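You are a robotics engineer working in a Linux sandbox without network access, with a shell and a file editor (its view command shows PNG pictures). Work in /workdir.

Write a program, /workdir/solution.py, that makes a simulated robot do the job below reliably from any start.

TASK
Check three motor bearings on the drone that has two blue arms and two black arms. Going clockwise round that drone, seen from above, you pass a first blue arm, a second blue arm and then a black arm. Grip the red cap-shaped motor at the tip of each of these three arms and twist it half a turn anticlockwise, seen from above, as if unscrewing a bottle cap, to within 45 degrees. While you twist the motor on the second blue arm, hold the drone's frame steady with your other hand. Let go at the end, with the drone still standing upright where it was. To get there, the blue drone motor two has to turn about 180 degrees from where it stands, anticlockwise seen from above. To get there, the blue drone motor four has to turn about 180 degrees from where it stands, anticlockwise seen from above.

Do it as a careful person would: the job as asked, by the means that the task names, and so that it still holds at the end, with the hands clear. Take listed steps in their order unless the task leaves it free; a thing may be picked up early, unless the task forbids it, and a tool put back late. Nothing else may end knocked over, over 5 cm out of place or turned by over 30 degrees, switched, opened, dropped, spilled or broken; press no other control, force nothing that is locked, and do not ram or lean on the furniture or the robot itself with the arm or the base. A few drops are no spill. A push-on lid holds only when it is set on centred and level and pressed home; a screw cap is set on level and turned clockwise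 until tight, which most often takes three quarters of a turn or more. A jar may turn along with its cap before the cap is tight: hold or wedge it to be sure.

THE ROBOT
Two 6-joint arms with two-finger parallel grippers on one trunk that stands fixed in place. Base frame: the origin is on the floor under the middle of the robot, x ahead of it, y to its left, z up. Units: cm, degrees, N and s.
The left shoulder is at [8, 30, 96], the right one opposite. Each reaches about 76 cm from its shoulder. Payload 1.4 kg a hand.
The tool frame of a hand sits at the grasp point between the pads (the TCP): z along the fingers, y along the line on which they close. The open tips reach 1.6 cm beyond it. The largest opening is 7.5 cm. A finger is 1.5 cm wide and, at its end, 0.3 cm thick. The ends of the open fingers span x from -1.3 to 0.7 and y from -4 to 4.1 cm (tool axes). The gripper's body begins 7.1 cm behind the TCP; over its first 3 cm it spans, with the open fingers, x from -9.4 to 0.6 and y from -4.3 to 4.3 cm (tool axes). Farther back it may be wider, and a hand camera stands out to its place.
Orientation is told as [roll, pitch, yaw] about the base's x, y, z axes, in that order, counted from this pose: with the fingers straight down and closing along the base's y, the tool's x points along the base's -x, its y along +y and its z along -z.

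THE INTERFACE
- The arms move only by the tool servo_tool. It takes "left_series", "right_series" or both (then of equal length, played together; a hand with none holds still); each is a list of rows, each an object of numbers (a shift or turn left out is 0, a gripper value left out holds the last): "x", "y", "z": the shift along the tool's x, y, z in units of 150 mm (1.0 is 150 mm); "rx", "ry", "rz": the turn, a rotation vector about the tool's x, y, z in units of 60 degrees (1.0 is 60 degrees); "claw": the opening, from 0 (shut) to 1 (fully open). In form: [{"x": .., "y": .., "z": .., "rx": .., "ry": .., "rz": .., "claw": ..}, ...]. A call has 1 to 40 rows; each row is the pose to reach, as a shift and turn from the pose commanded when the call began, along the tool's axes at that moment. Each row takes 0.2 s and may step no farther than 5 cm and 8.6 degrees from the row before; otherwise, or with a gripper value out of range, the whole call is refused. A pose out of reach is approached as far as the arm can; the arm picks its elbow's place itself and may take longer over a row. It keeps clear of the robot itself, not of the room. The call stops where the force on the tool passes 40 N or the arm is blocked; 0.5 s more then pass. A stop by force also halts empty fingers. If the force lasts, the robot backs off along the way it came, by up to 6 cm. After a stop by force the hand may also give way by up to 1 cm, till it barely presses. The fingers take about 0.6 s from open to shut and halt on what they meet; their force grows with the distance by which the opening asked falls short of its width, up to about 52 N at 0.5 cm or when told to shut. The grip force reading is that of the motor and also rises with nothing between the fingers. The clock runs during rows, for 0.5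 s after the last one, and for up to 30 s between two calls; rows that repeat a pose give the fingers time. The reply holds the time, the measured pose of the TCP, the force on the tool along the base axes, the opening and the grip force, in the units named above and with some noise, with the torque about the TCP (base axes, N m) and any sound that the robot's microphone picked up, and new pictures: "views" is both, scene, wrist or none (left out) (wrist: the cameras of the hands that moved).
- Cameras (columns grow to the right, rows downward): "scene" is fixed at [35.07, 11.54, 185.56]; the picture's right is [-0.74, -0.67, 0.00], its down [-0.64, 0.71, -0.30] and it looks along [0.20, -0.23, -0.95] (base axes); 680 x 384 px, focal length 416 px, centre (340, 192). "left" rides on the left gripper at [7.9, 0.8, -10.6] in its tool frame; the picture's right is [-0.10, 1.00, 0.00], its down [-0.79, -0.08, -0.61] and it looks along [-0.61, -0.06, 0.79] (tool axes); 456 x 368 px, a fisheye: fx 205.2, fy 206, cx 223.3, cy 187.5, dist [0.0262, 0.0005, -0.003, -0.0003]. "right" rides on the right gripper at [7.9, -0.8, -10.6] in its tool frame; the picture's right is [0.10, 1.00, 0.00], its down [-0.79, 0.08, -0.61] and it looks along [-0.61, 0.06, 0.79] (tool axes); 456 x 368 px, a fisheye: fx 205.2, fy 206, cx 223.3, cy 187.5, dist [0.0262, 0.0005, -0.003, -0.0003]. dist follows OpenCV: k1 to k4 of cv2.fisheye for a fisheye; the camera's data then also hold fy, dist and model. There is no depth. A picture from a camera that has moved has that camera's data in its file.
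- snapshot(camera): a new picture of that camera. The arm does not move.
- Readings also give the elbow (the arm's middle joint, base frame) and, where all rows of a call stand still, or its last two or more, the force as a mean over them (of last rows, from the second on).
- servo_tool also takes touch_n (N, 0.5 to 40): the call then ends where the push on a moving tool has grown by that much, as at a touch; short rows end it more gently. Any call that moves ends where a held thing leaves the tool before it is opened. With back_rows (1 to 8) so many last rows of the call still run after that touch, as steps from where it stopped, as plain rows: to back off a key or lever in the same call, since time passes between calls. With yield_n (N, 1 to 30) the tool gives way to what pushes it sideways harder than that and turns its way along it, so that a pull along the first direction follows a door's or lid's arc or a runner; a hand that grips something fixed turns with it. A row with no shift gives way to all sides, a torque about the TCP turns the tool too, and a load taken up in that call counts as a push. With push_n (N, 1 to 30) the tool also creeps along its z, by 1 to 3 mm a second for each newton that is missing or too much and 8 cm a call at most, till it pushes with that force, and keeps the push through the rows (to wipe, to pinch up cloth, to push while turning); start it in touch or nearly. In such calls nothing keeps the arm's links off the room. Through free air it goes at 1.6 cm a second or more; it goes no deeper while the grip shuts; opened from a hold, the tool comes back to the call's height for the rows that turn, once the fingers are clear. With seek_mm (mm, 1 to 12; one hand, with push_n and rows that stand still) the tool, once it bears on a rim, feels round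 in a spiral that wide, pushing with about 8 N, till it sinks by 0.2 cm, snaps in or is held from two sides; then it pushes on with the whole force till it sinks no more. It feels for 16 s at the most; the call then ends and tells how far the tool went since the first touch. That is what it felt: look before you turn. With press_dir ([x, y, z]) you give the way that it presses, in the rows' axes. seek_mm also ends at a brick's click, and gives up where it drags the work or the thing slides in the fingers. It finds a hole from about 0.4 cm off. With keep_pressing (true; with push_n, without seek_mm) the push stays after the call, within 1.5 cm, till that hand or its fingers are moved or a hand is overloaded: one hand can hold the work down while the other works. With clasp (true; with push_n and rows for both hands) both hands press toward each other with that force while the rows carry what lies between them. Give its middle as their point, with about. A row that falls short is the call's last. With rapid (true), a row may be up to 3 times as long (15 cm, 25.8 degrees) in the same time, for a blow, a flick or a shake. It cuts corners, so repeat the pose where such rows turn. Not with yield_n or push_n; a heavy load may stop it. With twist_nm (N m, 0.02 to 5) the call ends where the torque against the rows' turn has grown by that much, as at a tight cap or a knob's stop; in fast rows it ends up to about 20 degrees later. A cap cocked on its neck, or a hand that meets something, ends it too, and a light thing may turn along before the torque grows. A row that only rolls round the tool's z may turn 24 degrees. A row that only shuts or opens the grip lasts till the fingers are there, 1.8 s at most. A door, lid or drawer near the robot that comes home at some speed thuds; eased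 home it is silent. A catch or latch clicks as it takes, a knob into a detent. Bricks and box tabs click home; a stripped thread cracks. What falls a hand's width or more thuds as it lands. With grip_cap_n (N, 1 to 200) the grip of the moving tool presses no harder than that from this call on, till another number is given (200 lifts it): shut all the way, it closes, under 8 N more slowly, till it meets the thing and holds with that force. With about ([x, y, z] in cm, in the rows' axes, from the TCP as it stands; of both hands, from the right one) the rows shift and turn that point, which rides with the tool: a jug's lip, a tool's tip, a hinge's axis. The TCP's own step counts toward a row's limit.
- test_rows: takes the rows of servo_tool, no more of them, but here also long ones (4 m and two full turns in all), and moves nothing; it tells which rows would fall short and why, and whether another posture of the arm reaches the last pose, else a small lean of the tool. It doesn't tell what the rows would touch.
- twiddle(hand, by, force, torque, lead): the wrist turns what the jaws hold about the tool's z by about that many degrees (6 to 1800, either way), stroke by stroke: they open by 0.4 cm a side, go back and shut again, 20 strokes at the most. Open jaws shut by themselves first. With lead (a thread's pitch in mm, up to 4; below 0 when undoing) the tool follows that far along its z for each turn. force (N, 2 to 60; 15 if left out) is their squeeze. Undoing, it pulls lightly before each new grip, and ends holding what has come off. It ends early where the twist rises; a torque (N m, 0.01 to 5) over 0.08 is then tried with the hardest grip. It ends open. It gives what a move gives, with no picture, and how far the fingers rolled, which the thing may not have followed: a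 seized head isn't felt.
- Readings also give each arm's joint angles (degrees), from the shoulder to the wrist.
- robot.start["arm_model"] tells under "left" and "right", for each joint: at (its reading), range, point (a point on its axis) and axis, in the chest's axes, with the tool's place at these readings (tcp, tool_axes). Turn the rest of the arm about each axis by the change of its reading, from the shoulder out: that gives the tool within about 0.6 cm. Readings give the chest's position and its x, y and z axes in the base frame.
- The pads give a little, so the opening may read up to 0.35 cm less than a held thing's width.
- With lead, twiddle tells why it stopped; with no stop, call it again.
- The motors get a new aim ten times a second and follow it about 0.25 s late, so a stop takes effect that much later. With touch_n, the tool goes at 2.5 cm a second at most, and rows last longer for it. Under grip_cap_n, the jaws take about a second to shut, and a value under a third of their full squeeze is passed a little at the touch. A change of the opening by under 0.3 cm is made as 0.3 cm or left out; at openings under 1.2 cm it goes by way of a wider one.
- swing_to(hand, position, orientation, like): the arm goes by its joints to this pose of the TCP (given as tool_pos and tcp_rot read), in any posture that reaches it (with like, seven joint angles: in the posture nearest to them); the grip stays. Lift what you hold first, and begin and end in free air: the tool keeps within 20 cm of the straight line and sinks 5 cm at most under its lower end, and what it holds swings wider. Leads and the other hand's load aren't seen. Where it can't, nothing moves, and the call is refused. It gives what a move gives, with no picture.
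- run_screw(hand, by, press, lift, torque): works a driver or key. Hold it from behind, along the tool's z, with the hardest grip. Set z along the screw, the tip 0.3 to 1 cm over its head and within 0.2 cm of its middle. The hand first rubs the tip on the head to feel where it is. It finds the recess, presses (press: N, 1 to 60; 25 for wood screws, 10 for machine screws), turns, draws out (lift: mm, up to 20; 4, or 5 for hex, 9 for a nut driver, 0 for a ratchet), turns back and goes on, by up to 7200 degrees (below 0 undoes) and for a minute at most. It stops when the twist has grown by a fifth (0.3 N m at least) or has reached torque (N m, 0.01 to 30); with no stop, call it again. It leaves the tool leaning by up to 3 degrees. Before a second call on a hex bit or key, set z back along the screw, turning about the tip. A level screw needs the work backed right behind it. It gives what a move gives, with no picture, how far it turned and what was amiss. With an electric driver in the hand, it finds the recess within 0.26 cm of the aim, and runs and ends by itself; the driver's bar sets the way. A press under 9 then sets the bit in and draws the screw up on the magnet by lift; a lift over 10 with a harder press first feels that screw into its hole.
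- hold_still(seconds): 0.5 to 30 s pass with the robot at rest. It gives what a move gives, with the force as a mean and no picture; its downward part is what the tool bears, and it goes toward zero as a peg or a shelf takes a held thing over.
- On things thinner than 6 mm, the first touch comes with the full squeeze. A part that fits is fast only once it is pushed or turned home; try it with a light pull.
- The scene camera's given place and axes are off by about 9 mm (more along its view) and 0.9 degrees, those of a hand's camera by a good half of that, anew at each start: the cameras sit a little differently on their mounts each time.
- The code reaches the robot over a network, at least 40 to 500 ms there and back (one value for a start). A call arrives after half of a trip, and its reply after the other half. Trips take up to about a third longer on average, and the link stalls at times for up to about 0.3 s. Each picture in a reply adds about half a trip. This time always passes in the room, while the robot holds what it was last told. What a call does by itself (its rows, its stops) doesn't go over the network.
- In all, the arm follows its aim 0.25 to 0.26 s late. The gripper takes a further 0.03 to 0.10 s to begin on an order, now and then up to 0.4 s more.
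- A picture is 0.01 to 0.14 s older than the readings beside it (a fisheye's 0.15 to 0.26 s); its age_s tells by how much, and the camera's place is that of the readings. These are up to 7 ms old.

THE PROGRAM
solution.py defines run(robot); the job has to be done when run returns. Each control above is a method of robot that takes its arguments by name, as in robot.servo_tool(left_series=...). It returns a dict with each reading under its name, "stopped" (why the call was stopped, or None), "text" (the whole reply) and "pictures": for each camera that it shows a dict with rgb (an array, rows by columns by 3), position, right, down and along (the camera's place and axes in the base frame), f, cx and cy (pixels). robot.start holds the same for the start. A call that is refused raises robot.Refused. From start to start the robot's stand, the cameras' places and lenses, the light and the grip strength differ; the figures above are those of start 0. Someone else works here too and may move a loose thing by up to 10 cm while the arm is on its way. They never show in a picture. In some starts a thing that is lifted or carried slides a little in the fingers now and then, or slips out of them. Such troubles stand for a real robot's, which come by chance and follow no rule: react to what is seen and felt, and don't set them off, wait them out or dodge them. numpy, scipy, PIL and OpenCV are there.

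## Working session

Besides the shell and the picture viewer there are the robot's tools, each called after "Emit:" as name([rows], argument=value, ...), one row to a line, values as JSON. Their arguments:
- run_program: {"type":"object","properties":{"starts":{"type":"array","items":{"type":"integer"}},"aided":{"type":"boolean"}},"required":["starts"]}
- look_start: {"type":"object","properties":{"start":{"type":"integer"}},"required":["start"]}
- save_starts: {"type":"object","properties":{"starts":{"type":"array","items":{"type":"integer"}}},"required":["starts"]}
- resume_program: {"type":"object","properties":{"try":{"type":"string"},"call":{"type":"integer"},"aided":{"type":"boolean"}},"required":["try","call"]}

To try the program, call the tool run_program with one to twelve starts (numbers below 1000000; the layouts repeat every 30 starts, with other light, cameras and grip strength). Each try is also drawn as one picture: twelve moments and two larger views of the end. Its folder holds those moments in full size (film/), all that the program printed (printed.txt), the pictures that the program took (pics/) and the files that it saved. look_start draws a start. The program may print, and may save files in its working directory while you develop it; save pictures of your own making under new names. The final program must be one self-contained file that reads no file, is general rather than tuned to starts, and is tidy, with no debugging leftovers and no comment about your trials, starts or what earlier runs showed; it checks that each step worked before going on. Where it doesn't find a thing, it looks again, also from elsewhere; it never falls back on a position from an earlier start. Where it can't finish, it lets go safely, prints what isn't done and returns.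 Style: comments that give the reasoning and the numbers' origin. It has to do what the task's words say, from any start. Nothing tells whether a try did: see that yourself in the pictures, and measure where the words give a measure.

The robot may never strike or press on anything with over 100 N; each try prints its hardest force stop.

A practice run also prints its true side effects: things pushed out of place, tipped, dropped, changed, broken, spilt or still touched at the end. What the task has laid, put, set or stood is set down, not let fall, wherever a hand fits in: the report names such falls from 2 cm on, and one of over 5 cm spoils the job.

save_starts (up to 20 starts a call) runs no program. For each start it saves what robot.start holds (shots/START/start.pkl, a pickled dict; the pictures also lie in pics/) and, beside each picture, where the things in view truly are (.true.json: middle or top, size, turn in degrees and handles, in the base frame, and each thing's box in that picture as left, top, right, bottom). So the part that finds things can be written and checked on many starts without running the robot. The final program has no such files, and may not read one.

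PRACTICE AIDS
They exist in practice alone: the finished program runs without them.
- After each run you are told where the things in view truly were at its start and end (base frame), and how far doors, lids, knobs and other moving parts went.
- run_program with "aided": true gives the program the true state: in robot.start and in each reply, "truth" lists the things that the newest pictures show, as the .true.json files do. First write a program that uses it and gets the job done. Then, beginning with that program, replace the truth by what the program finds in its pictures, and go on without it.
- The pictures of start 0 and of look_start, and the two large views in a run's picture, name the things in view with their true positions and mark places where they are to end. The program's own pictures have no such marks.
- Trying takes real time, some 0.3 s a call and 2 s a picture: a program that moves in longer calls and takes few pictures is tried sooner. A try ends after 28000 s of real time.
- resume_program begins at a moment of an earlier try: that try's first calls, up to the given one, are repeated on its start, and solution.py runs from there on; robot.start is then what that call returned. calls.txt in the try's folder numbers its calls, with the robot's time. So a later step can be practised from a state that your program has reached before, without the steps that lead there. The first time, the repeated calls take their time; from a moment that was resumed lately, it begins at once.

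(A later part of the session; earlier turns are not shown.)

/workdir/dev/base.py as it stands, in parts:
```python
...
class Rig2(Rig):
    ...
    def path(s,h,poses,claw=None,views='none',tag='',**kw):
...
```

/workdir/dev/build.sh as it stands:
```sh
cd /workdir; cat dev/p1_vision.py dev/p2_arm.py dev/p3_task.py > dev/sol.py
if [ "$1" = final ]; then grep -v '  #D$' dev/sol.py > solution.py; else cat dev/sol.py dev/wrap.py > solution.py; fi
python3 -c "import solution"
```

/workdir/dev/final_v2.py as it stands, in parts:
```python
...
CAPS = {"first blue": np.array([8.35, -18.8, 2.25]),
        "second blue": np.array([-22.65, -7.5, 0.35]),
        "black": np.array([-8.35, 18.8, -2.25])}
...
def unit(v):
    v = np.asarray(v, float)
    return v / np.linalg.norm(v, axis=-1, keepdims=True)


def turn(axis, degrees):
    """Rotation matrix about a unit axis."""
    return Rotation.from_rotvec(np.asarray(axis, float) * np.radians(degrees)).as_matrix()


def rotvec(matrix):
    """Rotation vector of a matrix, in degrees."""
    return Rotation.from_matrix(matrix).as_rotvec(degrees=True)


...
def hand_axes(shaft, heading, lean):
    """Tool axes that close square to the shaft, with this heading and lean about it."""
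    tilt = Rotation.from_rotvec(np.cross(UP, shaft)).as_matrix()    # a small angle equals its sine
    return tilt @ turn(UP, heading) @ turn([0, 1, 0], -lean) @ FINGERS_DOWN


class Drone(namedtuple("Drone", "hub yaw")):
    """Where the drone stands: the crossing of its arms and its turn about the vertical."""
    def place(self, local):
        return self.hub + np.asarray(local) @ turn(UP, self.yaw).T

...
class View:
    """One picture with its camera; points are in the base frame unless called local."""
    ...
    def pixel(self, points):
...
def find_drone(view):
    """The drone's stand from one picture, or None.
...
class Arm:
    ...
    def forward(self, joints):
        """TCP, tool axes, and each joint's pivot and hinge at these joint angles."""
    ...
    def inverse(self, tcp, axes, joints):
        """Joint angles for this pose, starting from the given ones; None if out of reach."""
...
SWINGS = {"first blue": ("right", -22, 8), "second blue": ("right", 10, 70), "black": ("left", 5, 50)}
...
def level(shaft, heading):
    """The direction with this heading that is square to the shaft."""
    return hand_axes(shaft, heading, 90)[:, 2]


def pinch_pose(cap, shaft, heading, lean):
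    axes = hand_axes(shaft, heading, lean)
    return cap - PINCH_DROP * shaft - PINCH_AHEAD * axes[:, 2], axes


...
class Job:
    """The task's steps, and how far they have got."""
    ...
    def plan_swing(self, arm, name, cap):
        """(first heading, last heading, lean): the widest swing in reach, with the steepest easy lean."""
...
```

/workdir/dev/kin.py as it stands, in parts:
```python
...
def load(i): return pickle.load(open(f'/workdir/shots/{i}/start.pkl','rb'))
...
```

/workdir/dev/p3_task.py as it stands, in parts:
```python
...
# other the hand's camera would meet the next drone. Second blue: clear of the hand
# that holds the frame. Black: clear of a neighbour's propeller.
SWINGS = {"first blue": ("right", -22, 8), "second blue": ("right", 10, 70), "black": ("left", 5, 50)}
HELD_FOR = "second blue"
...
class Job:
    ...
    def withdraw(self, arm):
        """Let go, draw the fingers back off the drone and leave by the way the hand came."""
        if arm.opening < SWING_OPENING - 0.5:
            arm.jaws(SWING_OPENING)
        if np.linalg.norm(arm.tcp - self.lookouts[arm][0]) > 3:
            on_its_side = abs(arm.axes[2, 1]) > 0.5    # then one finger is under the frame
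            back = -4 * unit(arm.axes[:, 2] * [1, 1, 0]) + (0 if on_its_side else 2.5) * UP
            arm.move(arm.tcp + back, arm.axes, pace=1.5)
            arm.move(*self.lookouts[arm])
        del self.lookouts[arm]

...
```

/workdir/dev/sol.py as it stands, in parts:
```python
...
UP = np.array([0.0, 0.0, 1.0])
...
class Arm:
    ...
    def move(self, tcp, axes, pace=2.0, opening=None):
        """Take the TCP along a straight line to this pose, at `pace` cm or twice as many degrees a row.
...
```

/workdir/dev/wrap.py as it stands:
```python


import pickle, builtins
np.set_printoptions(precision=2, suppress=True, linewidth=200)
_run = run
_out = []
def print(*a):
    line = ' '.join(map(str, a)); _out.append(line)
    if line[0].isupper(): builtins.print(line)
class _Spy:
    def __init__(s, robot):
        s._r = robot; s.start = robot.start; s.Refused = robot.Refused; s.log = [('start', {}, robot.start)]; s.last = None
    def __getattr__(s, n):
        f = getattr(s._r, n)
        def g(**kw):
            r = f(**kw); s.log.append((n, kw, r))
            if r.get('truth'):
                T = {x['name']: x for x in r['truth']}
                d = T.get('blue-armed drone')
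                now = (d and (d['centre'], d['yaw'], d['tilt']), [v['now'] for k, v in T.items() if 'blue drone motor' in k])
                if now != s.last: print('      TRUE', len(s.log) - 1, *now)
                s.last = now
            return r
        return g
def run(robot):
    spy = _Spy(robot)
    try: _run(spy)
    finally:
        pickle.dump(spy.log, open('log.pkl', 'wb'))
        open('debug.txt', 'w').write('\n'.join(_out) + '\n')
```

View /workdir/runs/020_start3004/pics/000_scene.png

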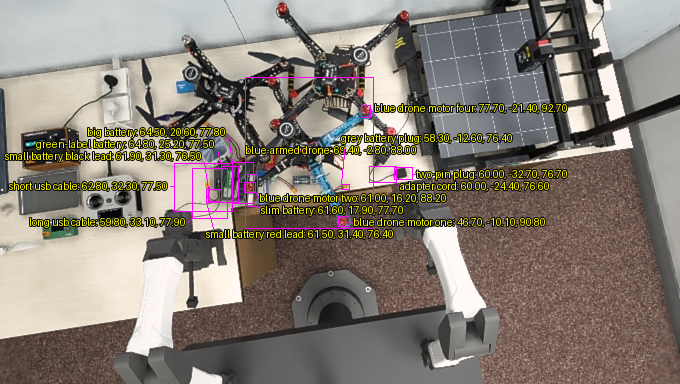

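```bash
cd /workdir; python3 - <<'E'
import json,glob
for s in (0,1,2,3,4):
    seen={}
    for f in glob.glob(f'shots/{s}/pics/*.true.json'):
        d=json.load(open(f))
        for t in (d if isinstance(d,list) else d.get('things',d)):
            seen[t['name']]={k:v for k,v in t.items() if k not in('box','name')}
    print(s)
    for k,v in seen.items(): 
        if s==0 or 'blue' in k: print('  ',k,v)
E
```

```text
0
   blue-armed drone {'centre': [69.4, -2.8, 88.0], 'size': [41.7, 49.3, 24.0], 'yaw': -90.0, 'tilt': 0, 'foot_top_z': [76.0, 100.0]}
   blue drone motor one {'centre': [46.7, -10.1, 90.8], 'moves': 'turns', 'axis': [-0.02, 0.11, 0.99], 'pivot': [46.8, -10.3, 89.3], 'now': -0.0, 'shut_open': [0.0, 360.0]}
   blue drone motor two {'centre': [61.0, 16.2, 88.2], 'moves': 'turns', 'axis': [-0.02, 0.11, 0.99], 'pivot': [61.1, 16.0, 86.7], 'now': 0.0, 'shut_open': [0.0, 360.0]}
   blue drone motor four {'centre': [77.7, -21.4, 92.7], 'moves': 'turns', 'axis': [-0.02, 0.11, 0.99], 'pivot': [77.7, -21.6, 91.1], 'now': -0.0, 'shut_open': [0.0, 360.0]}
   long usb cable {'centre': [59.8, 33.1, 77.9], 'corners': [[70.3, 26.7, 78.1], [55.0, 47.9, 76.3], [55.0, 47.9, 76.3], [66.8, 24.9, 80.7]], 'top_z': 80.8}
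   two-pin plug {'centre': [60.0, -32.7, 76.7], 'size': [5.4, 3.4, 1.4], 'yaw': -86.0, 'tilt': 0, 'foot_top_z': [76.0, 77.4]}
   adapter cord {'centre': [60.0, -24.4, 76.6], 'corners': [[63.4, -23.5, 77.5], [59.7, -21.2, 76.3], [59.8, -30.0, 76.7], [59.8, -30.0, 76.7]], 'top_z': 77.5}
   small battery red lead {'centre': [61.5, 31.4, 76.4], 'corners': [[64.5, 33.3, 76.4], [60.9, 33.2, 76.2], [60.1, 29.9, 76.2], [63.2, 28.7, 77.2]], 'top_z': 77.2}
   small battery black lead {'centre': [61.9, 31.3, 76.5], 'corners': [[64.4, 32.6, 76.4], [60.9, 32.4, 76.2], [60.5, 30.3, 76.2], [63.3, 29.4, 77.2]], 'top_z': 77.2}
   short usb cable {'centre': [62.8, 32.3, 77.5], 'corners': [[71.5, 23.9, 78.2], [59.0, 44.9, 76.3], [58.9, 44.6, 76.3], [70.7, 23.7, 78.8]], 'top_z': 79.8}
   slim battery {'centre': [61.6, 17.9, 77.7], 'size': [10.5, 1.9, 3.4], 'yaw': 168.0, 'tilt': 0, 'foot_top_z': [76.0, 79.4]}
   long cable small plug {'centre': [55.0, 48.9, 76.3], 'size': [1.0, 0.6, 2.2], 'yaw': 0.0, 'tilt': 89, 'foot_top_z': [76.0, 76.7]}
   green-label battery {'centre': [64.8, 25.2, 77.5], 'size': [11.5, 3.7, 3.0], 'yaw': 168.0, 'tilt': 0, 'foot_top_z': [76.0, 79.0]}
   short cable small plug {'centre': [59.0, 45.9, 76.3], 'size': [1.0, 0.6, 2.2], 'yaw': 0.0, 'tilt': 89, 'foot_top_z': [76.0, 76.7]}
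   grey battery plug {'centre': [58.3, -12.6, 76.4], 'size': [1.6, 0.8, 2.2], 'yaw': -177.0, 'tilt': 90, 'foot_top_z': [76.0, 76.8]}
   big battery {'centre': [64.5, 20.6, 77.8], 'size': [12.8, 3.9, 3.6], 'yaw': 162.0, 'tilt': 0, 'foot_top_z': [76.0, 79.6]}
1
   blue-armed drone {'centre': [64.4, 2.2, 88.0], 'size': [41.7, 49.3, 24.0], 'yaw': -90.0, 'tilt': 0, 'foot_top_z': [76.0, 100.0]}
   blue drone motor one {'centre': [41.7, -5.1, 90.8], 'moves': 'turns', 'axis': [-0.02, 0.11, 0.99], 'pivot': [41.8, -5.3, 89.3], 'now': -0.0, 'shut_open': [0.0, 360.0]}
   blue drone motor two {'centre': [56.0, 21.2, 88.2], 'moves': 'turns', 'axis': [-0.02, 0.11, 0.99], 'pivot': [56.1, 21.0, 86.7], 'now': 0.0, 'shut_open': [0.0, 360.0]}
   blue drone motor four {'centre': [72.7, -16.4, 92.7], 'moves': 'turns', 'axis': [-0.02, 0.11, 0.99], 'pivot': [72.7, -16.6, 91.1], 'now': -0.0, 'shut_open': [0.0, 360.0]}
   blue battery {'centre': [57.0, 19.4, 77.3], 'size': [11.0, 3.4, 2.7], 'yaw': 176.0, 'tilt': 0, 'foot_top_z': [76.0, 78.7]}
2
   blue-armed drone {'centre': [64.4, -7.8, 88.0], 'size': [41.7, 49.3, 24.0], 'yaw': -90.0, 'tilt': 0, 'foot_top_z': [76.0, 100.0]}
   blue drone motor one {'centre': [41.7, -15.1, 90.8], 'moves': 'turns', 'axis': [-0.02, 0.11, 0.99], 'pivot': [41.8, -15.3, 89.3], 'now': -0.0, 'shut_open': [0.0, 360.0]}
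   blue drone motor two {'centre': [56.0, 11.2, 88.2], 'moves': 'turns', 'axis': [-0.02, 0.11, 0.99], 'pivot': [56.1, 11.0, 86.7], 'now': 0.0, 'shut_open': [0.0, 360.0]}
   blue drone motor four {'centre': [72.7, -26.4, 92.7], 'moves': 'turns', 'axis': [-0.02, 0.11, 0.99], 'pivot': [72.7, -26.6, 91.1], 'now': -0.0, 'shut_open': [0.0, 360.0]}
3
   blue-armed drone {'centre': [64.4, -2.8, 88.0], 'size': [41.7, 49.3, 24.0], 'yaw': -90.0, 'tilt': 0, 'foot_top_z': [76.0, 100.0]}
   blue drone motor one {'centre': [41.7, -10.1, 90.8], 'moves': 'turns', 'axis': [-0.02, 0.11, 0.99], 'pivot': [41.8, -10.3, 89.3], 'now': -0.0, 'shut_open': [0.0, 360.0]}
   blue drone motor two {'centre': [56.0, 16.2, 88.2], 'moves': 'turns', 'axis': [-0.02, 0.11, 0.99], 'pivot': [56.1, 16.0, 86.7], 'now': 0.0, 'shut_open': [0.0, 360.0]}
   blue drone motor four {'centre': [72.7, -21.4, 92.7], 'moves': 'turns', 'axis': [-0.02, 0.11, 0.99], 'pivot': [72.7, -21.6, 91.1], 'now': -0.0, 'shut_open': [0.0, 360.0]}
4
   blue-armed drone {'centre': [69.4, -2.8, 88.0], 'size': [41.7, 49.3, 24.0], 'yaw': -90.0, 'tilt': 0, 'foot_top_z': [76.0, 100.0]}
   blue drone motor one {'centre': [46.7, -10.1, 90.8], 'moves': 'turns', 'axis': [-0.02, 0.11, 0.99], 'pivot': [46.8, -10.3, 89.3], 'now': -0.0, 'shut_open': [0.0, 360.0]}
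   blue drone motor two {'centre': [61.0, 16.2, 88.2], 'moves': 'turns', 'axis': [-0.02, 0.11, 0.99], 'pivot': [61.1, 16.0, 86.7], 'now': 0.0, 'shut_open': [0.0, 360.0]}
   blue drone motor four {'centre': [77.7, -21.4, 92.7], 'moves': 'turns', 'axis': [-0.02, 0.11, 0.99], 'pivot': [77.7, -21.6, 91.1], 'now': -0.0, 'shut_open': [0.0, 360.0]}
```

```bash
cd /workdir; python3 - <<'E'
from PIL import Image
import glob
im=Image.open('shots/4/pics/000_scene.png') if glob.glob('shots/4/pics/000_scene.png') else Image.open(glob.glob('shots/4/pics/*scene.png')[0])
im.crop((190,10,400,190)).resize((1050,900),Image.LANCZOS).save('dev/zoom_m3.png')
E
ls runs/018_start3004/film runs/018_start3004/pics | head -40; cat runs/018_start3004/calls.txt | awk 'NR%10==0'
```

```text
runs/018_start3004/film:
00_0s.png
01_13s.png
02_32s.png
03_62s.png
04_82s.png
05_98s.png
06_118s.png
07_136s.png
08_167s.png
09_212s.png
10_248s.png
11_284s.png

runs/018_start3004/pics:
000_left.json
000_left.png
000_right.json
000_right.png
000_scene.json
000_scene.png
002_left.json
002_left.png
005_right.json
005_right.png
006_scene.json
006_scene.png
008_right.json
008_right.png
011_right.json
011_right.png
013_right.json
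013_right.png
016_right.json
016_right.png
018_right.json
018_right.png
020_right.json
020_right.png
022_right.json
10 16.0 s servo_tool
20 24.5 s servo_tool
30 35.9 s servo_tool
40 51.8 s servo_tool
50 64.3 s servo_tool
60 76.5 s servo_tool
70 90.7 s servo_tool
80 105.2 s servo_tool
90 121.0 s snapshot
100 135.3 s snapshot
110 155.3 s servo_tool
120 174.1 s servo_tool
130 191.7 s servo_tool
140 211.0 s servo_tool
150 229.2 s snapshot
160 244.4 s snapshot
170 262.2 s snapshot
180 282.5 s servo_tool
```

View /workdir/dev/zoom_m3.png

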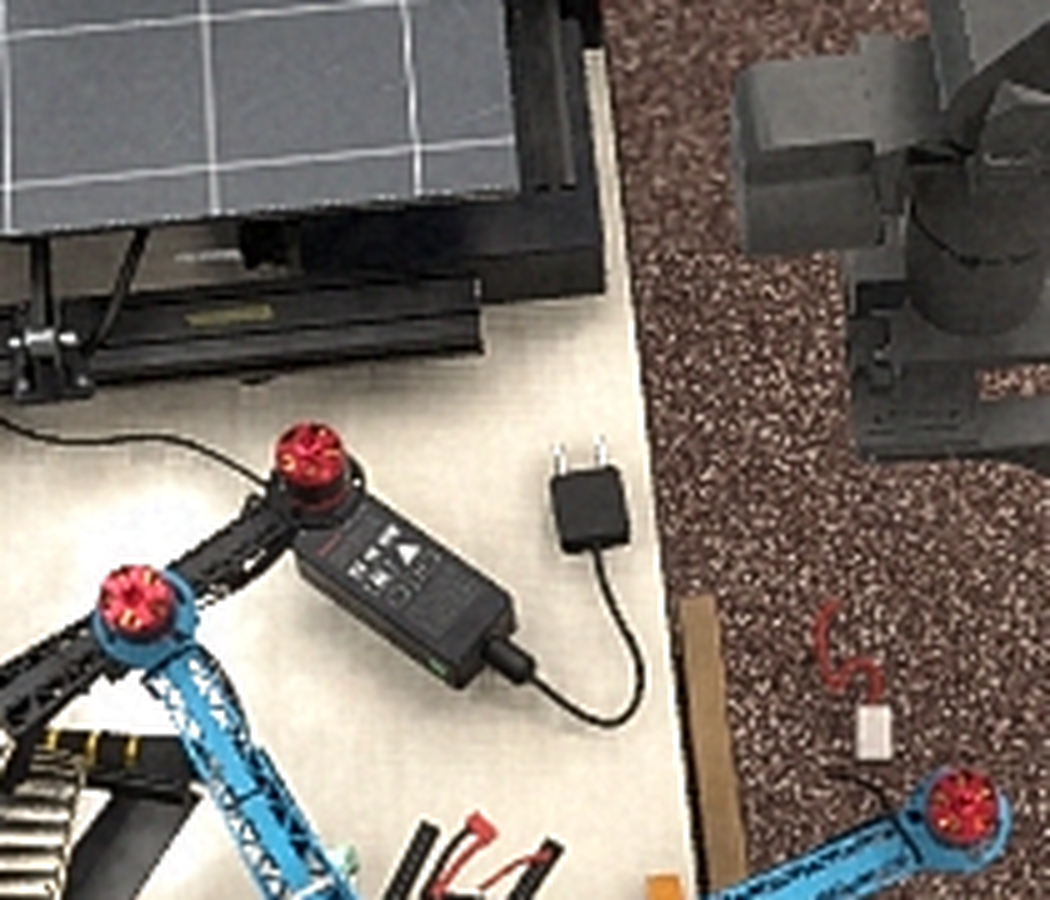

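```bash
cd /workdir; python3 - <<'E'
import sys,json,glob,numpy as np
sys.path.insert(0,'dev')
from PIL import Image, ImageDraw
import final_v2 as S
d=json.load(open('runs/018_start3004/pics/000_scene.json'))
im=Image.open('runs/018_start3004/pics/000_scene.png').convert('RGB')
d['rgb']=np.array(im)
print({k:v for k,v in d.items() if k!='rgb'})
v=S.View(d)
dr=S.find_drone(v); print(dr)
p=v.pixel(dr.place(-S.CAPS['second blue'])); print(p, dr.place(-S.CAPS['second blue']))
c=im.crop((190,10,400,190)).resize((1050,900),Image.LANCZOS)
x,y=(p-[190,10])*5
ImageDraw.Draw(c).ellipse((x-40,y-40,x+40,y+40),outline=(0,255,0))
c.save('dev/zoom_m3.png')
E
cp solution.py dev/keep_v2.py; cat > solution.py <<'E'
def run(robot):
    pass
E
```

```text
{'position': [45.46, -9.21, 188.35], 'right': [-0.1376, -0.9905, 0.0], 'down': [-0.987, 0.1371, -0.084], 'along': [0.0832, -0.0116, -0.9965], 'f': 338.1, 'cx': 340.0, 'cy': 192.0, 'age_s': 0.041}
Drone(hub=array([67.75349192, -2.21936313, 89.67446542]), yaw=np.float64(0.7639735417300813))
[271.14317899  79.85218646] [90.30147752  5.581973   89.32446542]
```

View /workdir/dev/zoom_m3.png

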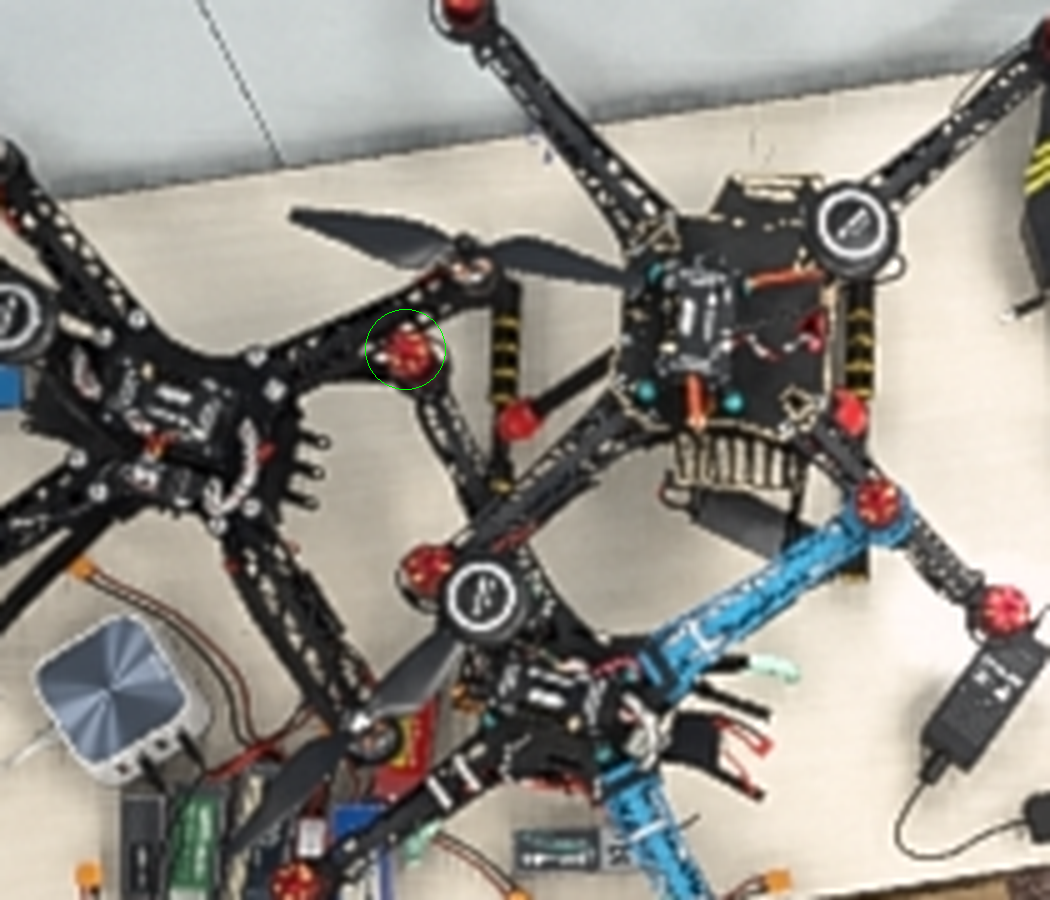

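Emit:
resume_program(try="018_start3004", call=72)

```text
start 3004: the program ran to its end; ended at 94 s after 0 calls; force stops 0; side effects: none; picture: runs/021_start3004/film.png
truly, at the start (base frame, cm): blue-armed drone middle [69.4, -2.8, 88.0], turned -90.0 degrees; blue drone motor one middle [46.7, -10.1, 90.8], turned to -0.0 degrees (shut 0.0, open 360.0); blue drone motor two middle [61.0, 16.2, 88.2], turned to 0.0 degrees (shut 0.0, open 360.0); blue drone motor four middle [77.7, -21.4, 92.7], turned to -0.0 degrees (shut 0.0, open 360.0); long usb cable middle [59.8, 33.1, 77.9]; two-pin plug middle [60.0, -32.7, 76.7], turned -86.0 degrees; adapter cord middle [60.0, -24.4, 76.6]; small battery red lead middle [61.5, 31.4, 76.4]; small battery black lead middle [61.9, 31.3, 76.5]; short usb cable middle [62.8, 32.3, 77.5]; slim battery middle [61.6, 17.9, 77.7], turned 168.0 degrees; long cable small plug middle [55.0, 48.9, 76.3], turned 0.0 degrees; green-label battery middle [64.8, 25.2, 77.5], turned 168.0 degrees; short cable small plug middle [59.0, 45.9, 76.3], turned 0.0 degrees; grey battery plug middle [58.3, -12.6, 76.4], turned -177.0 degrees; big battery middle [64.5, 20.6, 77.8], turned 162.0 degrees
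truly, at the end (base frame, cm): blue-armed drone middle [69.8, -3.1, 88.0], turned -86.0 degrees; blue drone motor one middle [47.7, -11.9, 90.8], turned to -0.0 degrees (shut 0.0, open 360.0); blue drone motor two middle [60.2, 15.3, 88.2], turned to -0.0 degrees (shut 0.0, open 360.0); blue drone motor four middle [79.3, -21.1, 92.7], turned to 144.1 degrees (shut 0.0, open 360.0); skid drone motor three middle [70.9, -28.2, 90.1], turned to 0.0 degrees (shut 0.0, open 360.0); skid drone middle [90.9, -16.5, 90.2], turned -90.0 degrees; mains adapter middle [68.4, -28.2, 77.5], turned 136.0 degrees; adapter lead middle [85.7, -38.6, 76.4]; skid drone motor one middle [76.8, 4.7, 95.3], turned to 0.0 degrees (shut 0.0, open 360.0); adapter cord middle [60.0, -24.4, 76.6]; black drone motor two middle [96.5, 0.3, 91.7], turned to -0.0 degrees (shut 0.0, open 360.0); black-nut propeller middle [96.5, 0.3, 93.9], turned -90.0 degrees; barrel plug middle [95.4, -35.7, 76.4], turned 106.0 degrees; two-pin plug middle [60.0, -32.7, 76.7], turned -86.0 degrees; grey battery plug middle [58.3, -12.6, 76.4], turned -177.0 degrees; grey battery red lead middle [59.4, -7.5, 76.6]
truly, parts that move: blue drone motor one turns from 0 (shut) to 360 (open) degrees: -0 at the start, -0 to -0 on the way, -0 at the end; blue drone motor two turns from 0 (shut) to 360 (open) degrees: 0 at the start, 0 to 0 on the way, -0 at the end; blue drone motor four turns from 0 (shut) to 360 (open) degrees: -0 at the start, -0.4 to 144.1 on the way, 144.1 at the end; skid drone motor three turns from 0 (shut) to 360 (open) degrees: 0 at the start, 0 to 0 on the way, 0 at the end; black drone motor one turns from 0 (shut) to 360 (open) degrees: -0 at the start, -0 to -0 on the way, -0 at the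 end; skid drone motor one turns from 0 (shut) to 360 (open) degrees: 0 at the start, 0 to 0 on the way, 0 at the end; black drone motor two turns from 0 (shut) to 360 (open) degrees: -0 at the start, -0 to -0 on the way, -0 at the end; blue drone motor three turns from 0 (shut) to 360 (open) degrees: 0 at the start, -19.3 to 0 on the way, -19.3 at the end
```

```bash
cd /workdir; cp dev/final_v2.py solution.py; cat > dev/t_wd.py <<'E'
import sys,pickle,itertools,numpy as np
sys.path.insert(0,'/workdir/dev')
import importlib
S=importlib.import_module(sys.argv[1] if len(sys.argv)>1 else 'sol')
np.set_printoptions(precision=1,suppress=True,linewidth=200)
start=pickle.load(open('/workdir/shots/4/start.pkl','rb'))
class R: pass
r=R(); r.start=start
job=S.Job(r)
def path(arm,j,tcp,axes,n=8):
    p,a=arm.forward(j)[:2]; sw=S.rotvec(a.T@axes); lo=999; wr=0; spare=999
    for s in np.arange(1,n+1)/n:
        j=arm.inverse(p+s*(tcp-p),a@S.turn(sw,s),j)
        if j is None: return None,0,999,0
        lo=min(lo,j[2]); wr=max(wr,j[4]); spare=min(spare,np.abs(arm.limits-j).min())
    return j,lo,wr,spare
for win in ((5,50),(0,42),(-3,42),(-5,40),(-10,35)):
  print('window',win)
  for hub in ((69.4,-2.6),(64.4,2.4),(64.4,-7.6),(64.4,-2.6)):
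    res={b:[] for b in (0,0.5,1.0)}; wrs=[]; leans=set(); bad=0
    for dx,dy,dz,dyaw in itertools.product((-1.5,2),(-1.5,1.5),(0,2.5),(-3,6)):
        d=S.Drone(np.array([hub[0]+dx,hub[1]+dy,90.45+dz]),dyaw); job.drone=d
        name='black'; arm=job.arms['left']; S.SWINGS[name]=('left',*win)
        cap=d.cap(name); mid=d.yaw+np.mean(win)
        look=cap-11*S.level(d.shaft,mid)+10*S.UP,S.hand_axes(d.shaft,mid,65)
        j=arm.joints
        j=path(arm,j,np.array([45,30,108.]),S.hand_axes(S.UP,0,70),12)[0]
        j=path(arm,j,*look,12)[0]
        full=list(start['left_joint angles'])
        for k,m in enumerate(S.MOVING_JOINTS): full[m]=j[k]
        job.link.readings={**start,'left_joint angles':full}
        try: first,last,lean=job.plan_swing(arm,name,cap)
        except S.Trouble: bad+=1; job.link.readings=start; continue
        leans.add(lean)
        for h in (last,):
            tcp,axes=S.pinch_pose(cap,d.shaft,h,lean)
            j2,lo,wr,sp=path(arm,j,tcp,axes); wrs.append(wr)
            for b in res:
                back=-4*S.unit(axes[:,2]*[1,1,0])+2.5*S.UP
                j3,lo,_,_=path(arm,j2,tcp+back,axes@S.turn(S.rotvec(axes.T@look[1]),b))
                lo2=path(arm,j3,*look)[1] if j3 is not None else 0
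                res[b].append(min(lo,lo2))
        job.link.readings=start
    print('  ',hub,'wrist max %.0f'%max(wrs),'leans',sorted(leans),'bad',bad,{b:round(min(v)) for b,v in res.items()})
E
cd dev; python3 t_wd.py final_v2
```

```text
window (5, 50)
   (69.4, -2.6) wrist max 167 leans [70, 74, 82] bad 0 {0: 0, 0.5: 51, 1.0: 56}
   (64.4, 2.4) wrist max 155 leans [70] bad 0 {0: 66, 0.5: 76, 1.0: 79}
   (64.4, -7.6) wrist max 158 leans [70, 74] bad 0 {0: 0, 0.5: 45, 1.0: 51}
   (64.4, -2.6) wrist max 156 leans [70] bad 0 {0: 38, 0.5: 57, 1.0: 61}
window (0, 42)
   (69.4, -2.6) wrist max 154 leans [70] bad 0 {0: 53, 0.5: 61, 1.0: 64}
   (64.4, 2.4) wrist max 153 leans [70] bad 0 {0: 86, 0.5: 91, 1.0: 93}
   (64.4, -7.6) wrist max 156 leans [70] bad 0 {0: 42, 0.5: 58, 1.0: 62}
   (64.4, -2.6) wrist max 155 leans [70] bad 0 {0: 69, 0.5: 78, 1.0: 80}
window (-3, 42)
   (69.4, -2.6) wrist max 154 leans [70] bad 0 {0: 53, 0.5: 61, 1.0: 64}
   (64.4, 2.4) wrist max 153 leans [70] bad 0 {0: 86, 0.5: 91, 1.0: 93}
   (64.4, -7.6) wrist max 156 leans [70] bad 0 {0: 42, 0.5: 58, 1.0: 62}
   (64.4, -2.6) wrist max 155 leans [70] bad 0 {0: 69, 0.5: 78, 1.0: 80}
window (-5, 40)
   (69.4, -2.6) wrist max 153 leans [70] bad 0 {0: 60, 0.5: 66, 1.0: 69}
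   (64.4, 2.4) wrist max 152 leans [70] bad 0 {0: 90, 0.5: 94, 1.0: 96}
   (64.4, -7.6) wrist max 156 leans [70] bad 0 {0: 52, 0.5: 64, 1.0: 68}
   (64.4, -2.6) wrist max 154 leans [70] bad 0 {0: 75, 0.5: 82, 1.0: 84}
window (-10, 35)
   (69.4, -2.6) wrist max 150 leans [70] bad 0 {0: 74, 0.5: 76, 1.0: 78}
   (64.4, 2.4) wrist max 149 leans [70] bad 0 {0: 99, 0.5: 101, 1.0: 103}
   (64.4, -7.6) wrist max 155 leans [70] bad 0 {0: 69, 0.5: 76, 1.0: 79}
   (64.4, -2.6) wrist max 152 leans [70] bad 0 {0: 87, 0.5: 91, 1.0: 92}
```

```bash
cd /workdir; python3 - <<'E'
p='dev/p3_task.py'; s=open(p).read()
s=s.replace('''"black": ("left", 5, 50)}''','''"black": ("left", -3, 42)}''')
s=s.replace('''# that holds the frame. Black: clear of a neighbour's propeller.
''','''# that holds the frame. Black: a neighbour's propeller stands on one side, and on the
# other the wrist's joints come into line.
''')
old=s[s.index('        if np.linalg.norm(arm.tcp - self.lookouts[arm][0]) > 3:'):s.index('        del self.lookouts[arm]')]
new='''        place, axes = self.lookouts[arm]
        if np.linalg.norm(arm.tcp - place) > 3:
            back = arm.tcp - 4 * unit(arm.axes[:, 2] * [1, 1, 0])
            if abs(arm.axes[2, 1]) > 0.5:      # on its side, with one finger under the frame
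                arm.move(back, arm.axes, pace=1.5)
            else:                              # turning halfway home at once keeps the elbow bent
                arm.move(back + 2.5 * UP, arm.axes @ turn(rotvec(arm.axes.T @ axes), 0.5), pace=1.5)
            arm.move(place, axes)
'''
s=s.replace(old,new)
open(p,'w').write(s)
E
sh dev/build.sh; cd dev
sed -e "s/^for win in .*/for name,win in (('first blue',(-22,8)),('second blue',(10,70))):/" -e "s/name='black'; arm=job.arms\['left'\]; S.SWINGS\[name\]=('left',\*win)/arm=job.arms['right']/" -e "s/\[45,30,108.\]/[45,-30,108.]/" -e "s/left_joint/right_joint/g" -e "s/for h in (last,)/for h in (first,last)/" t_wd.py > t_wd2.py; python3 t_wd2.py sol
```

```text
window (-22, 8)
   (69.4, -2.6) wrist max 133 leans [78, 82, 85] bad 2 {0: 40, 0.5: 39, 1.0: 0}
   (64.4, 2.4) wrist max 138 leans [70, 74, 78, 82, 85] bad 0 {0: 50, 0.5: 50, 1.0: 44}
   (64.4, -7.6) wrist max 128 leans [70, 74, 78] bad 0 {0: 57, 0.5: 57, 1.0: 57}
   (64.4, -2.6) wrist max 133 leans [70, 74, 78, 82] bad 0 {0: 56, 0.5: 56, 1.0: 54}
window (10, 70)
   (69.4, -2.6) wrist max 125 leans [70] bad 0 {0: 100, 0.5: 105, 1.0: 107}
   (64.4, 2.4) wrist max 135 leans [70] bad 0 {0: 117, 0.5: 119, 1.0: 120}
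   (64.4, -7.6) wrist max 124 leans [70] bad 0 {0: 107, 0.5: 115, 1.0: 117}
   (64.4, -2.6) wrist max 130 leans [70] bad 0 {0: 114, 0.5: 119, 1.0: 121}
```

Emit:
run_program(starts=[3004,16,8], aided=true)

```text
start 3004: the program ran to its end; ended at 292 s after 179 calls; force stops 0; side effects: none; picture: runs/022_start3004/film.png
truly, at the start (base frame, cm): blue-armed drone middle [69.4, -2.8, 88.0], turned -90.0 degrees; blue drone motor one middle [46.7, -10.1, 90.8], turned to -0.0 degrees (shut 0.0, open 360.0); blue drone motor two middle [61.0, 16.2, 88.2], turned to 0.0 degrees (shut 0.0, open 360.0); blue drone motor four middle [77.7, -21.4, 92.7], turned to -0.0 degrees (shut 0.0, open 360.0); long usb cable middle [59.8, 33.1, 77.9]; two-pin plug middle [60.0, -32.7, 76.7], turned -86.0 degrees; adapter cord middle [60.0, -24.4, 76.6]; small battery red lead middle [61.5, 31.4, 76.4]; small battery black lead middle [61.9, 31.3, 76.5]; short usb cable middle [62.8, 32.3, 77.5]; slim battery middle [61.6, 17.9, 77.7], turned 168.0 degrees; long cable small plug middle [55.0, 48.9, 76.3], turned 0.0 degrees; green-label battery middle [64.8, 25.2, 77.5], turned 168.0 degrees; short cable small plug middle [59.0, 45.9, 76.3], turned 0.0 degrees; grey battery plug middle [58.3, -12.6, 76.4], turned -177.0 degrees; big battery middle [64.5, 20.6, 77.8], turned 162.0 degrees
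truly, at the end (base frame, cm): blue-armed drone middle [70.1, -3.1, 88.0], turned -88.0 degrees; blue drone motor one middle [47.6, -11.0, 90.8], turned to 185.6 degrees (shut 0.0, open 360.0); blue drone motor two middle [61.2, 15.6, 88.2], turned to 189.8 degrees (shut 0.0, open 360.0); blue drone motor four middle [78.9, -21.5, 92.7], turned to 171.4 degrees (shut 0.0, open 360.0); long usb cable middle [59.8, 33.1, 77.9]; skid drone motor three middle [70.9, -28.2, 90.1], turned to 0.0 degrees (shut 0.0, open 360.0); short usb cable middle [62.8, 32.3, 77.5]; small battery red lead middle [61.5, 31.4, 76.4]; small battery black lead middle [61.9, 31.3, 76.5]; silver-nut propeller middle [69.7, 10.3, 92.2], turned -90.0 degrees; green-label battery middle [64.8, 25.2, 77.5], turned 168.0 degrees; slim battery middle [61.6, 17.9, 77.7], turned 168.0 degrees; two-pin plug middle [60.0, -32.7, 76.7], turned -86.0 degrees; black drone motor one middle [69.7, 10.3, 90.0], turned to -0.0 degrees (shut 0.0, open 360.0); big battery middle [64.5, 20.6, 77.8], turned 162.0 degrees; adapter cord middle [60.0, -24.4, 76.6]
truly, parts that move: blue drone motor one turns from 0 (shut) to 360 (open) degrees: -0 at the start, -0 to 185.6 on the way, 185.6 at the end; blue drone motor two turns from 0 (shut) to 360 (open) degrees: 0 at the start, 0 to 189.8 on the way, 189.8 at the end; blue drone motor four turns from 0 (shut) to 360 (open) degrees: -0 at the start, -1 to 171.4 on the way, 171.4 at the end; skid drone motor three turns from 0 (shut) to 360 (open) degrees: 0 at the start, 0 to 0 on the way, 0 at the end; black drone motor one turns from 0 (shut) to 360 (open) degrees: -0 at the start, -0 to -0 on the way, -0 at the end; skid drone motor one turns from 0 (shut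) to 360 (open) degrees: 0 at the start, 0 to 0 on the way, 0 at the end; black drone motor two turns from 0 (shut) to 360 (open) degrees: -0 at the start, -0 to -0 on the way, 0 at the end; blue drone motor three turns from 0 (shut) to 360 (open) degrees: -17.3 at the start, -17.3 to -17.3 on the way, -17.3 at the end
Motor on the first blue arm: turned by 180 degrees.
Motor on the second blue arm: turned by 180 degrees.
Motor on the black arm: turned by 180 degrees.

start 16: the program ran to its end; ended at 267 s after 171 calls; force stops 0; side effects: none; picture: runs/022_start16/film.png
truly, at the start (base frame, cm): blue-armed drone middle [69.4, -2.8, 88.0], turned -90.0 degrees; blue drone motor one middle [46.7, -10.1, 90.8], turned to -0.0 degrees (shut 0.0, open 360.0); blue drone motor two middle [61.0, 16.2, 88.2], turned to 0.0 degrees (shut 0.0, open 360.0); blue drone motor four middle [77.7, -21.4, 92.7], turned to -0.0 degrees (shut 0.0, open 360.0); long usb cable middle [59.8, 33.1, 77.9]; two-pin plug middle [60.0, -32.7, 76.7], turned -86.0 degrees; adapter cord middle [60.0, -24.4, 76.6]; small battery red lead middle [61.5, 31.4, 76.4]; small battery black lead middle [61.9, 31.3, 76.5]; short usb cable middle [62.8, 32.3, 77.5]; slim battery middle [61.6, 17.9, 77.7], turned 168.0 degrees; long cable small plug middle [55.0, 48.9, 76.3], turned 0.0 degrees; green-label battery middle [64.8, 25.2, 77.5], turned 168.0 degrees; short cable small plug middle [59.0, 45.9, 76.3], turned 0.0 degrees; grey battery plug middle [58.3, -12.6, 76.4], turned -177.0 degrees; big battery middle [64.5, 20.6, 77.8], turned 162.0 degrees
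truly, at the end (base frame, cm): blue-armed drone middle [69.7, -3.1, 88.0], turned -91.0 degrees; blue drone motor one middle [47.0, -10.1, 90.8], turned to 181.8 degrees (shut 0.0, open 360.0); blue drone motor two middle [61.6, 16.0, 88.2], turned to 181.7 degrees (shut 0.0, open 360.0); blue drone motor four middle [77.8, -21.8, 92.7], turned to 168.9 degrees (shut 0.0, open 360.0); skid drone motor three middle [70.9, -28.2, 90.1], turned to 0.0 degrees (shut 0.0, open 360.0); long usb cable middle [59.8, 33.1, 77.9]; short usb cable middle [62.8, 32.3, 77.5]; small battery red lead middle [61.5, 31.4, 76.4]; small battery black lead middle [61.9, 31.3, 76.5]; silver-nut propeller middle [69.4, 10.4, 92.2], turned -90.0 degrees; two-pin plug middle [60.0, -32.7, 76.7], turned -86.0 degrees; black drone motor one middle [69.4, 10.4, 90.0], turned to -0.0 degrees (shut 0.0, open 360.0); green-label battery middle [64.8, 25.2, 77.5], turned 168.0 degrees; slim battery middle [61.6, 17.9, 77.7], turned 168.0 degrees; adapter cord middle [60.0, -24.4, 76.6]; big battery middle [64.5, 20.6, 77.8], turned 162.0 degrees
truly, parts that move: blue drone motor one turns from 0 (shut) to 360 (open) degrees: -0 at the start, -0 to 181.8 on the way, 181.8 at the end; blue drone motor two turns from 0 (shut) to 360 (open) degrees: 0 at the start, -0.5 to 181.7 on the way, 181.7 at the end; blue drone motor four turns from 0 (shut) to 360 (open) degrees: -0 at the start, -0.6 to 168.9 on the way, 168.9 at the end; skid drone motor three turns from 0 (shut) to 360 (open) degrees: 0 at the start, 0 to 0 on the way, 0 at the end; black drone motor one turns from 0 (shut) to 360 (open) degrees: -0 at the start, -0 to -0 on the way, -0 at the end; skid drone motor one turns from 0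 (shut) to 360 (open) degrees: 0 at the start, 0 to 0 on the way, 0 at the end; black drone motor two turns from 0 (shut) to 360 (open) degrees: -0 at the start, -0 to -0 on the way, -0 at the end
Motor on the first blue arm: turned by 179 degrees.
Motor on the second blue arm: turned by 179 degrees.
Motor on the black arm: turned by 180 degrees.

start 8: the program ran to its end; ended at 258 s after 159 calls; force stops 0; side effects: none; picture: runs/022_start8/film.png
truly, at the start (base frame, cm): blue-armed drone middle [69.4, -2.8, 88.0], turned -90.0 degrees; blue drone motor one middle [46.7, -10.1, 90.8], turned to -0.0 degrees (shut 0.0, open 360.0); blue drone motor two middle [61.0, 16.2, 88.2], turned to 0.0 degrees (shut 0.0, open 360.0); blue drone motor four middle [77.7, -21.4, 92.7], turned to -0.0 degrees (shut 0.0, open 360.0); long usb cable middle [59.8, 33.1, 77.9]; two-pin plug middle [60.0, -32.7, 76.7], turned -86.0 degrees; adapter cord middle [60.0, -24.4, 76.6]; small battery red lead middle [61.5, 31.4, 76.4]; small battery black lead middle [61.9, 31.3, 76.5]; short usb cable middle [62.8, 32.3, 77.5]; slim battery middle [61.6, 17.9, 77.7], turned 168.0 degrees; long cable small plug middle [55.0, 48.9, 76.3], turned 0.0 degrees; green-label battery middle [64.8, 25.2, 77.5], turned 168.0 degrees; short cable small plug middle [59.0, 45.9, 76.3], turned 0.0 degrees; grey battery plug middle [58.3, -12.6, 76.4], turned -177.0 degrees; big battery middle [64.5, 20.6, 77.8], turned 162.0 degrees
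truly, at the end (base frame, cm): blue-armed drone middle [69.6, -2.6, 88.0], turned -90.0 degrees; blue drone motor one middle [46.9, -10.0, 90.8], turned to 179.2 degrees (shut 0.0, open 360.0); blue drone motor two middle [61.1, 16.4, 88.2], turned to 174.0 degrees (shut 0.0, open 360.0); blue drone motor four middle [77.9, -21.2, 92.7], turned to 164.5 degrees (shut 0.0, open 360.0); skid drone motor three middle [70.9, -28.2, 90.1], turned to 0.0 degrees (shut 0.0, open 360.0); long usb cable middle [59.8, 33.1, 77.9]; two-pin plug middle [60.0, -32.7, 76.7], turned -86.0 degrees; adapter cord middle [60.0, -24.4, 76.6]; short usb cable middle [62.8, 32.3, 77.5]; silver-nut propeller middle [69.4, 10.5, 92.2], turned -90.0 degrees; small battery red lead middle [61.5, 31.4, 76.4]; small battery black lead middle [61.9, 31.3, 76.5]; black drone motor one middle [69.4, 10.5, 90.0], turned to -0.0 degrees (shut 0.0, open 360.0); slim battery middle [61.6, 17.9, 77.7], turned 168.0 degrees; green-label battery middle [64.8, 25.2, 77.5], turned 168.0 degrees; big battery middle [64.5, 20.6, 77.8], turned 162.0 degrees
truly, parts that move: blue drone motor one turns from 0 (shut) to 360 (open) degrees: -0 at the start, -0 to 179.2 on the way, 179.2 at the end; blue drone motor two turns from 0 (shut) to 360 (open) degrees: 0 at the start, -0.1 to 174 on the way, 174 at the end; blue drone motor four turns from 0 (shut) to 360 (open) degrees: -0 at the start, -2.6 to 164.5 on the way, 164.5 at the end; skid drone motor three turns from 0 (shut) to 360 (open) degrees: 0 at the start, 0 to 0 on the way, 0 at the end; printer power key slides from 0 (shut) to 2 (open) mm: -0 at the start, -0 to -0 on the way, -0 at the end; black drone motor one turns from 0 (shut) to 360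 (open) degrees: -0 at the start, -0 to -0 on the way, -0 at the end; skid drone motor one turns from 0 (shut) to 360 (open) degrees: 0 at the start, 0 to 0 on the way, 0 at the end; black drone motor two turns from 0 (shut) to 360 (open) degrees: -0 at the start, -0 to -0 on the way, -0 at the end
Motor on the first blue arm: turned by 179 degrees.
Motor on the second blue arm: turned by 180 degrees.
Motor on the black arm: turned by 179 degrees.
```

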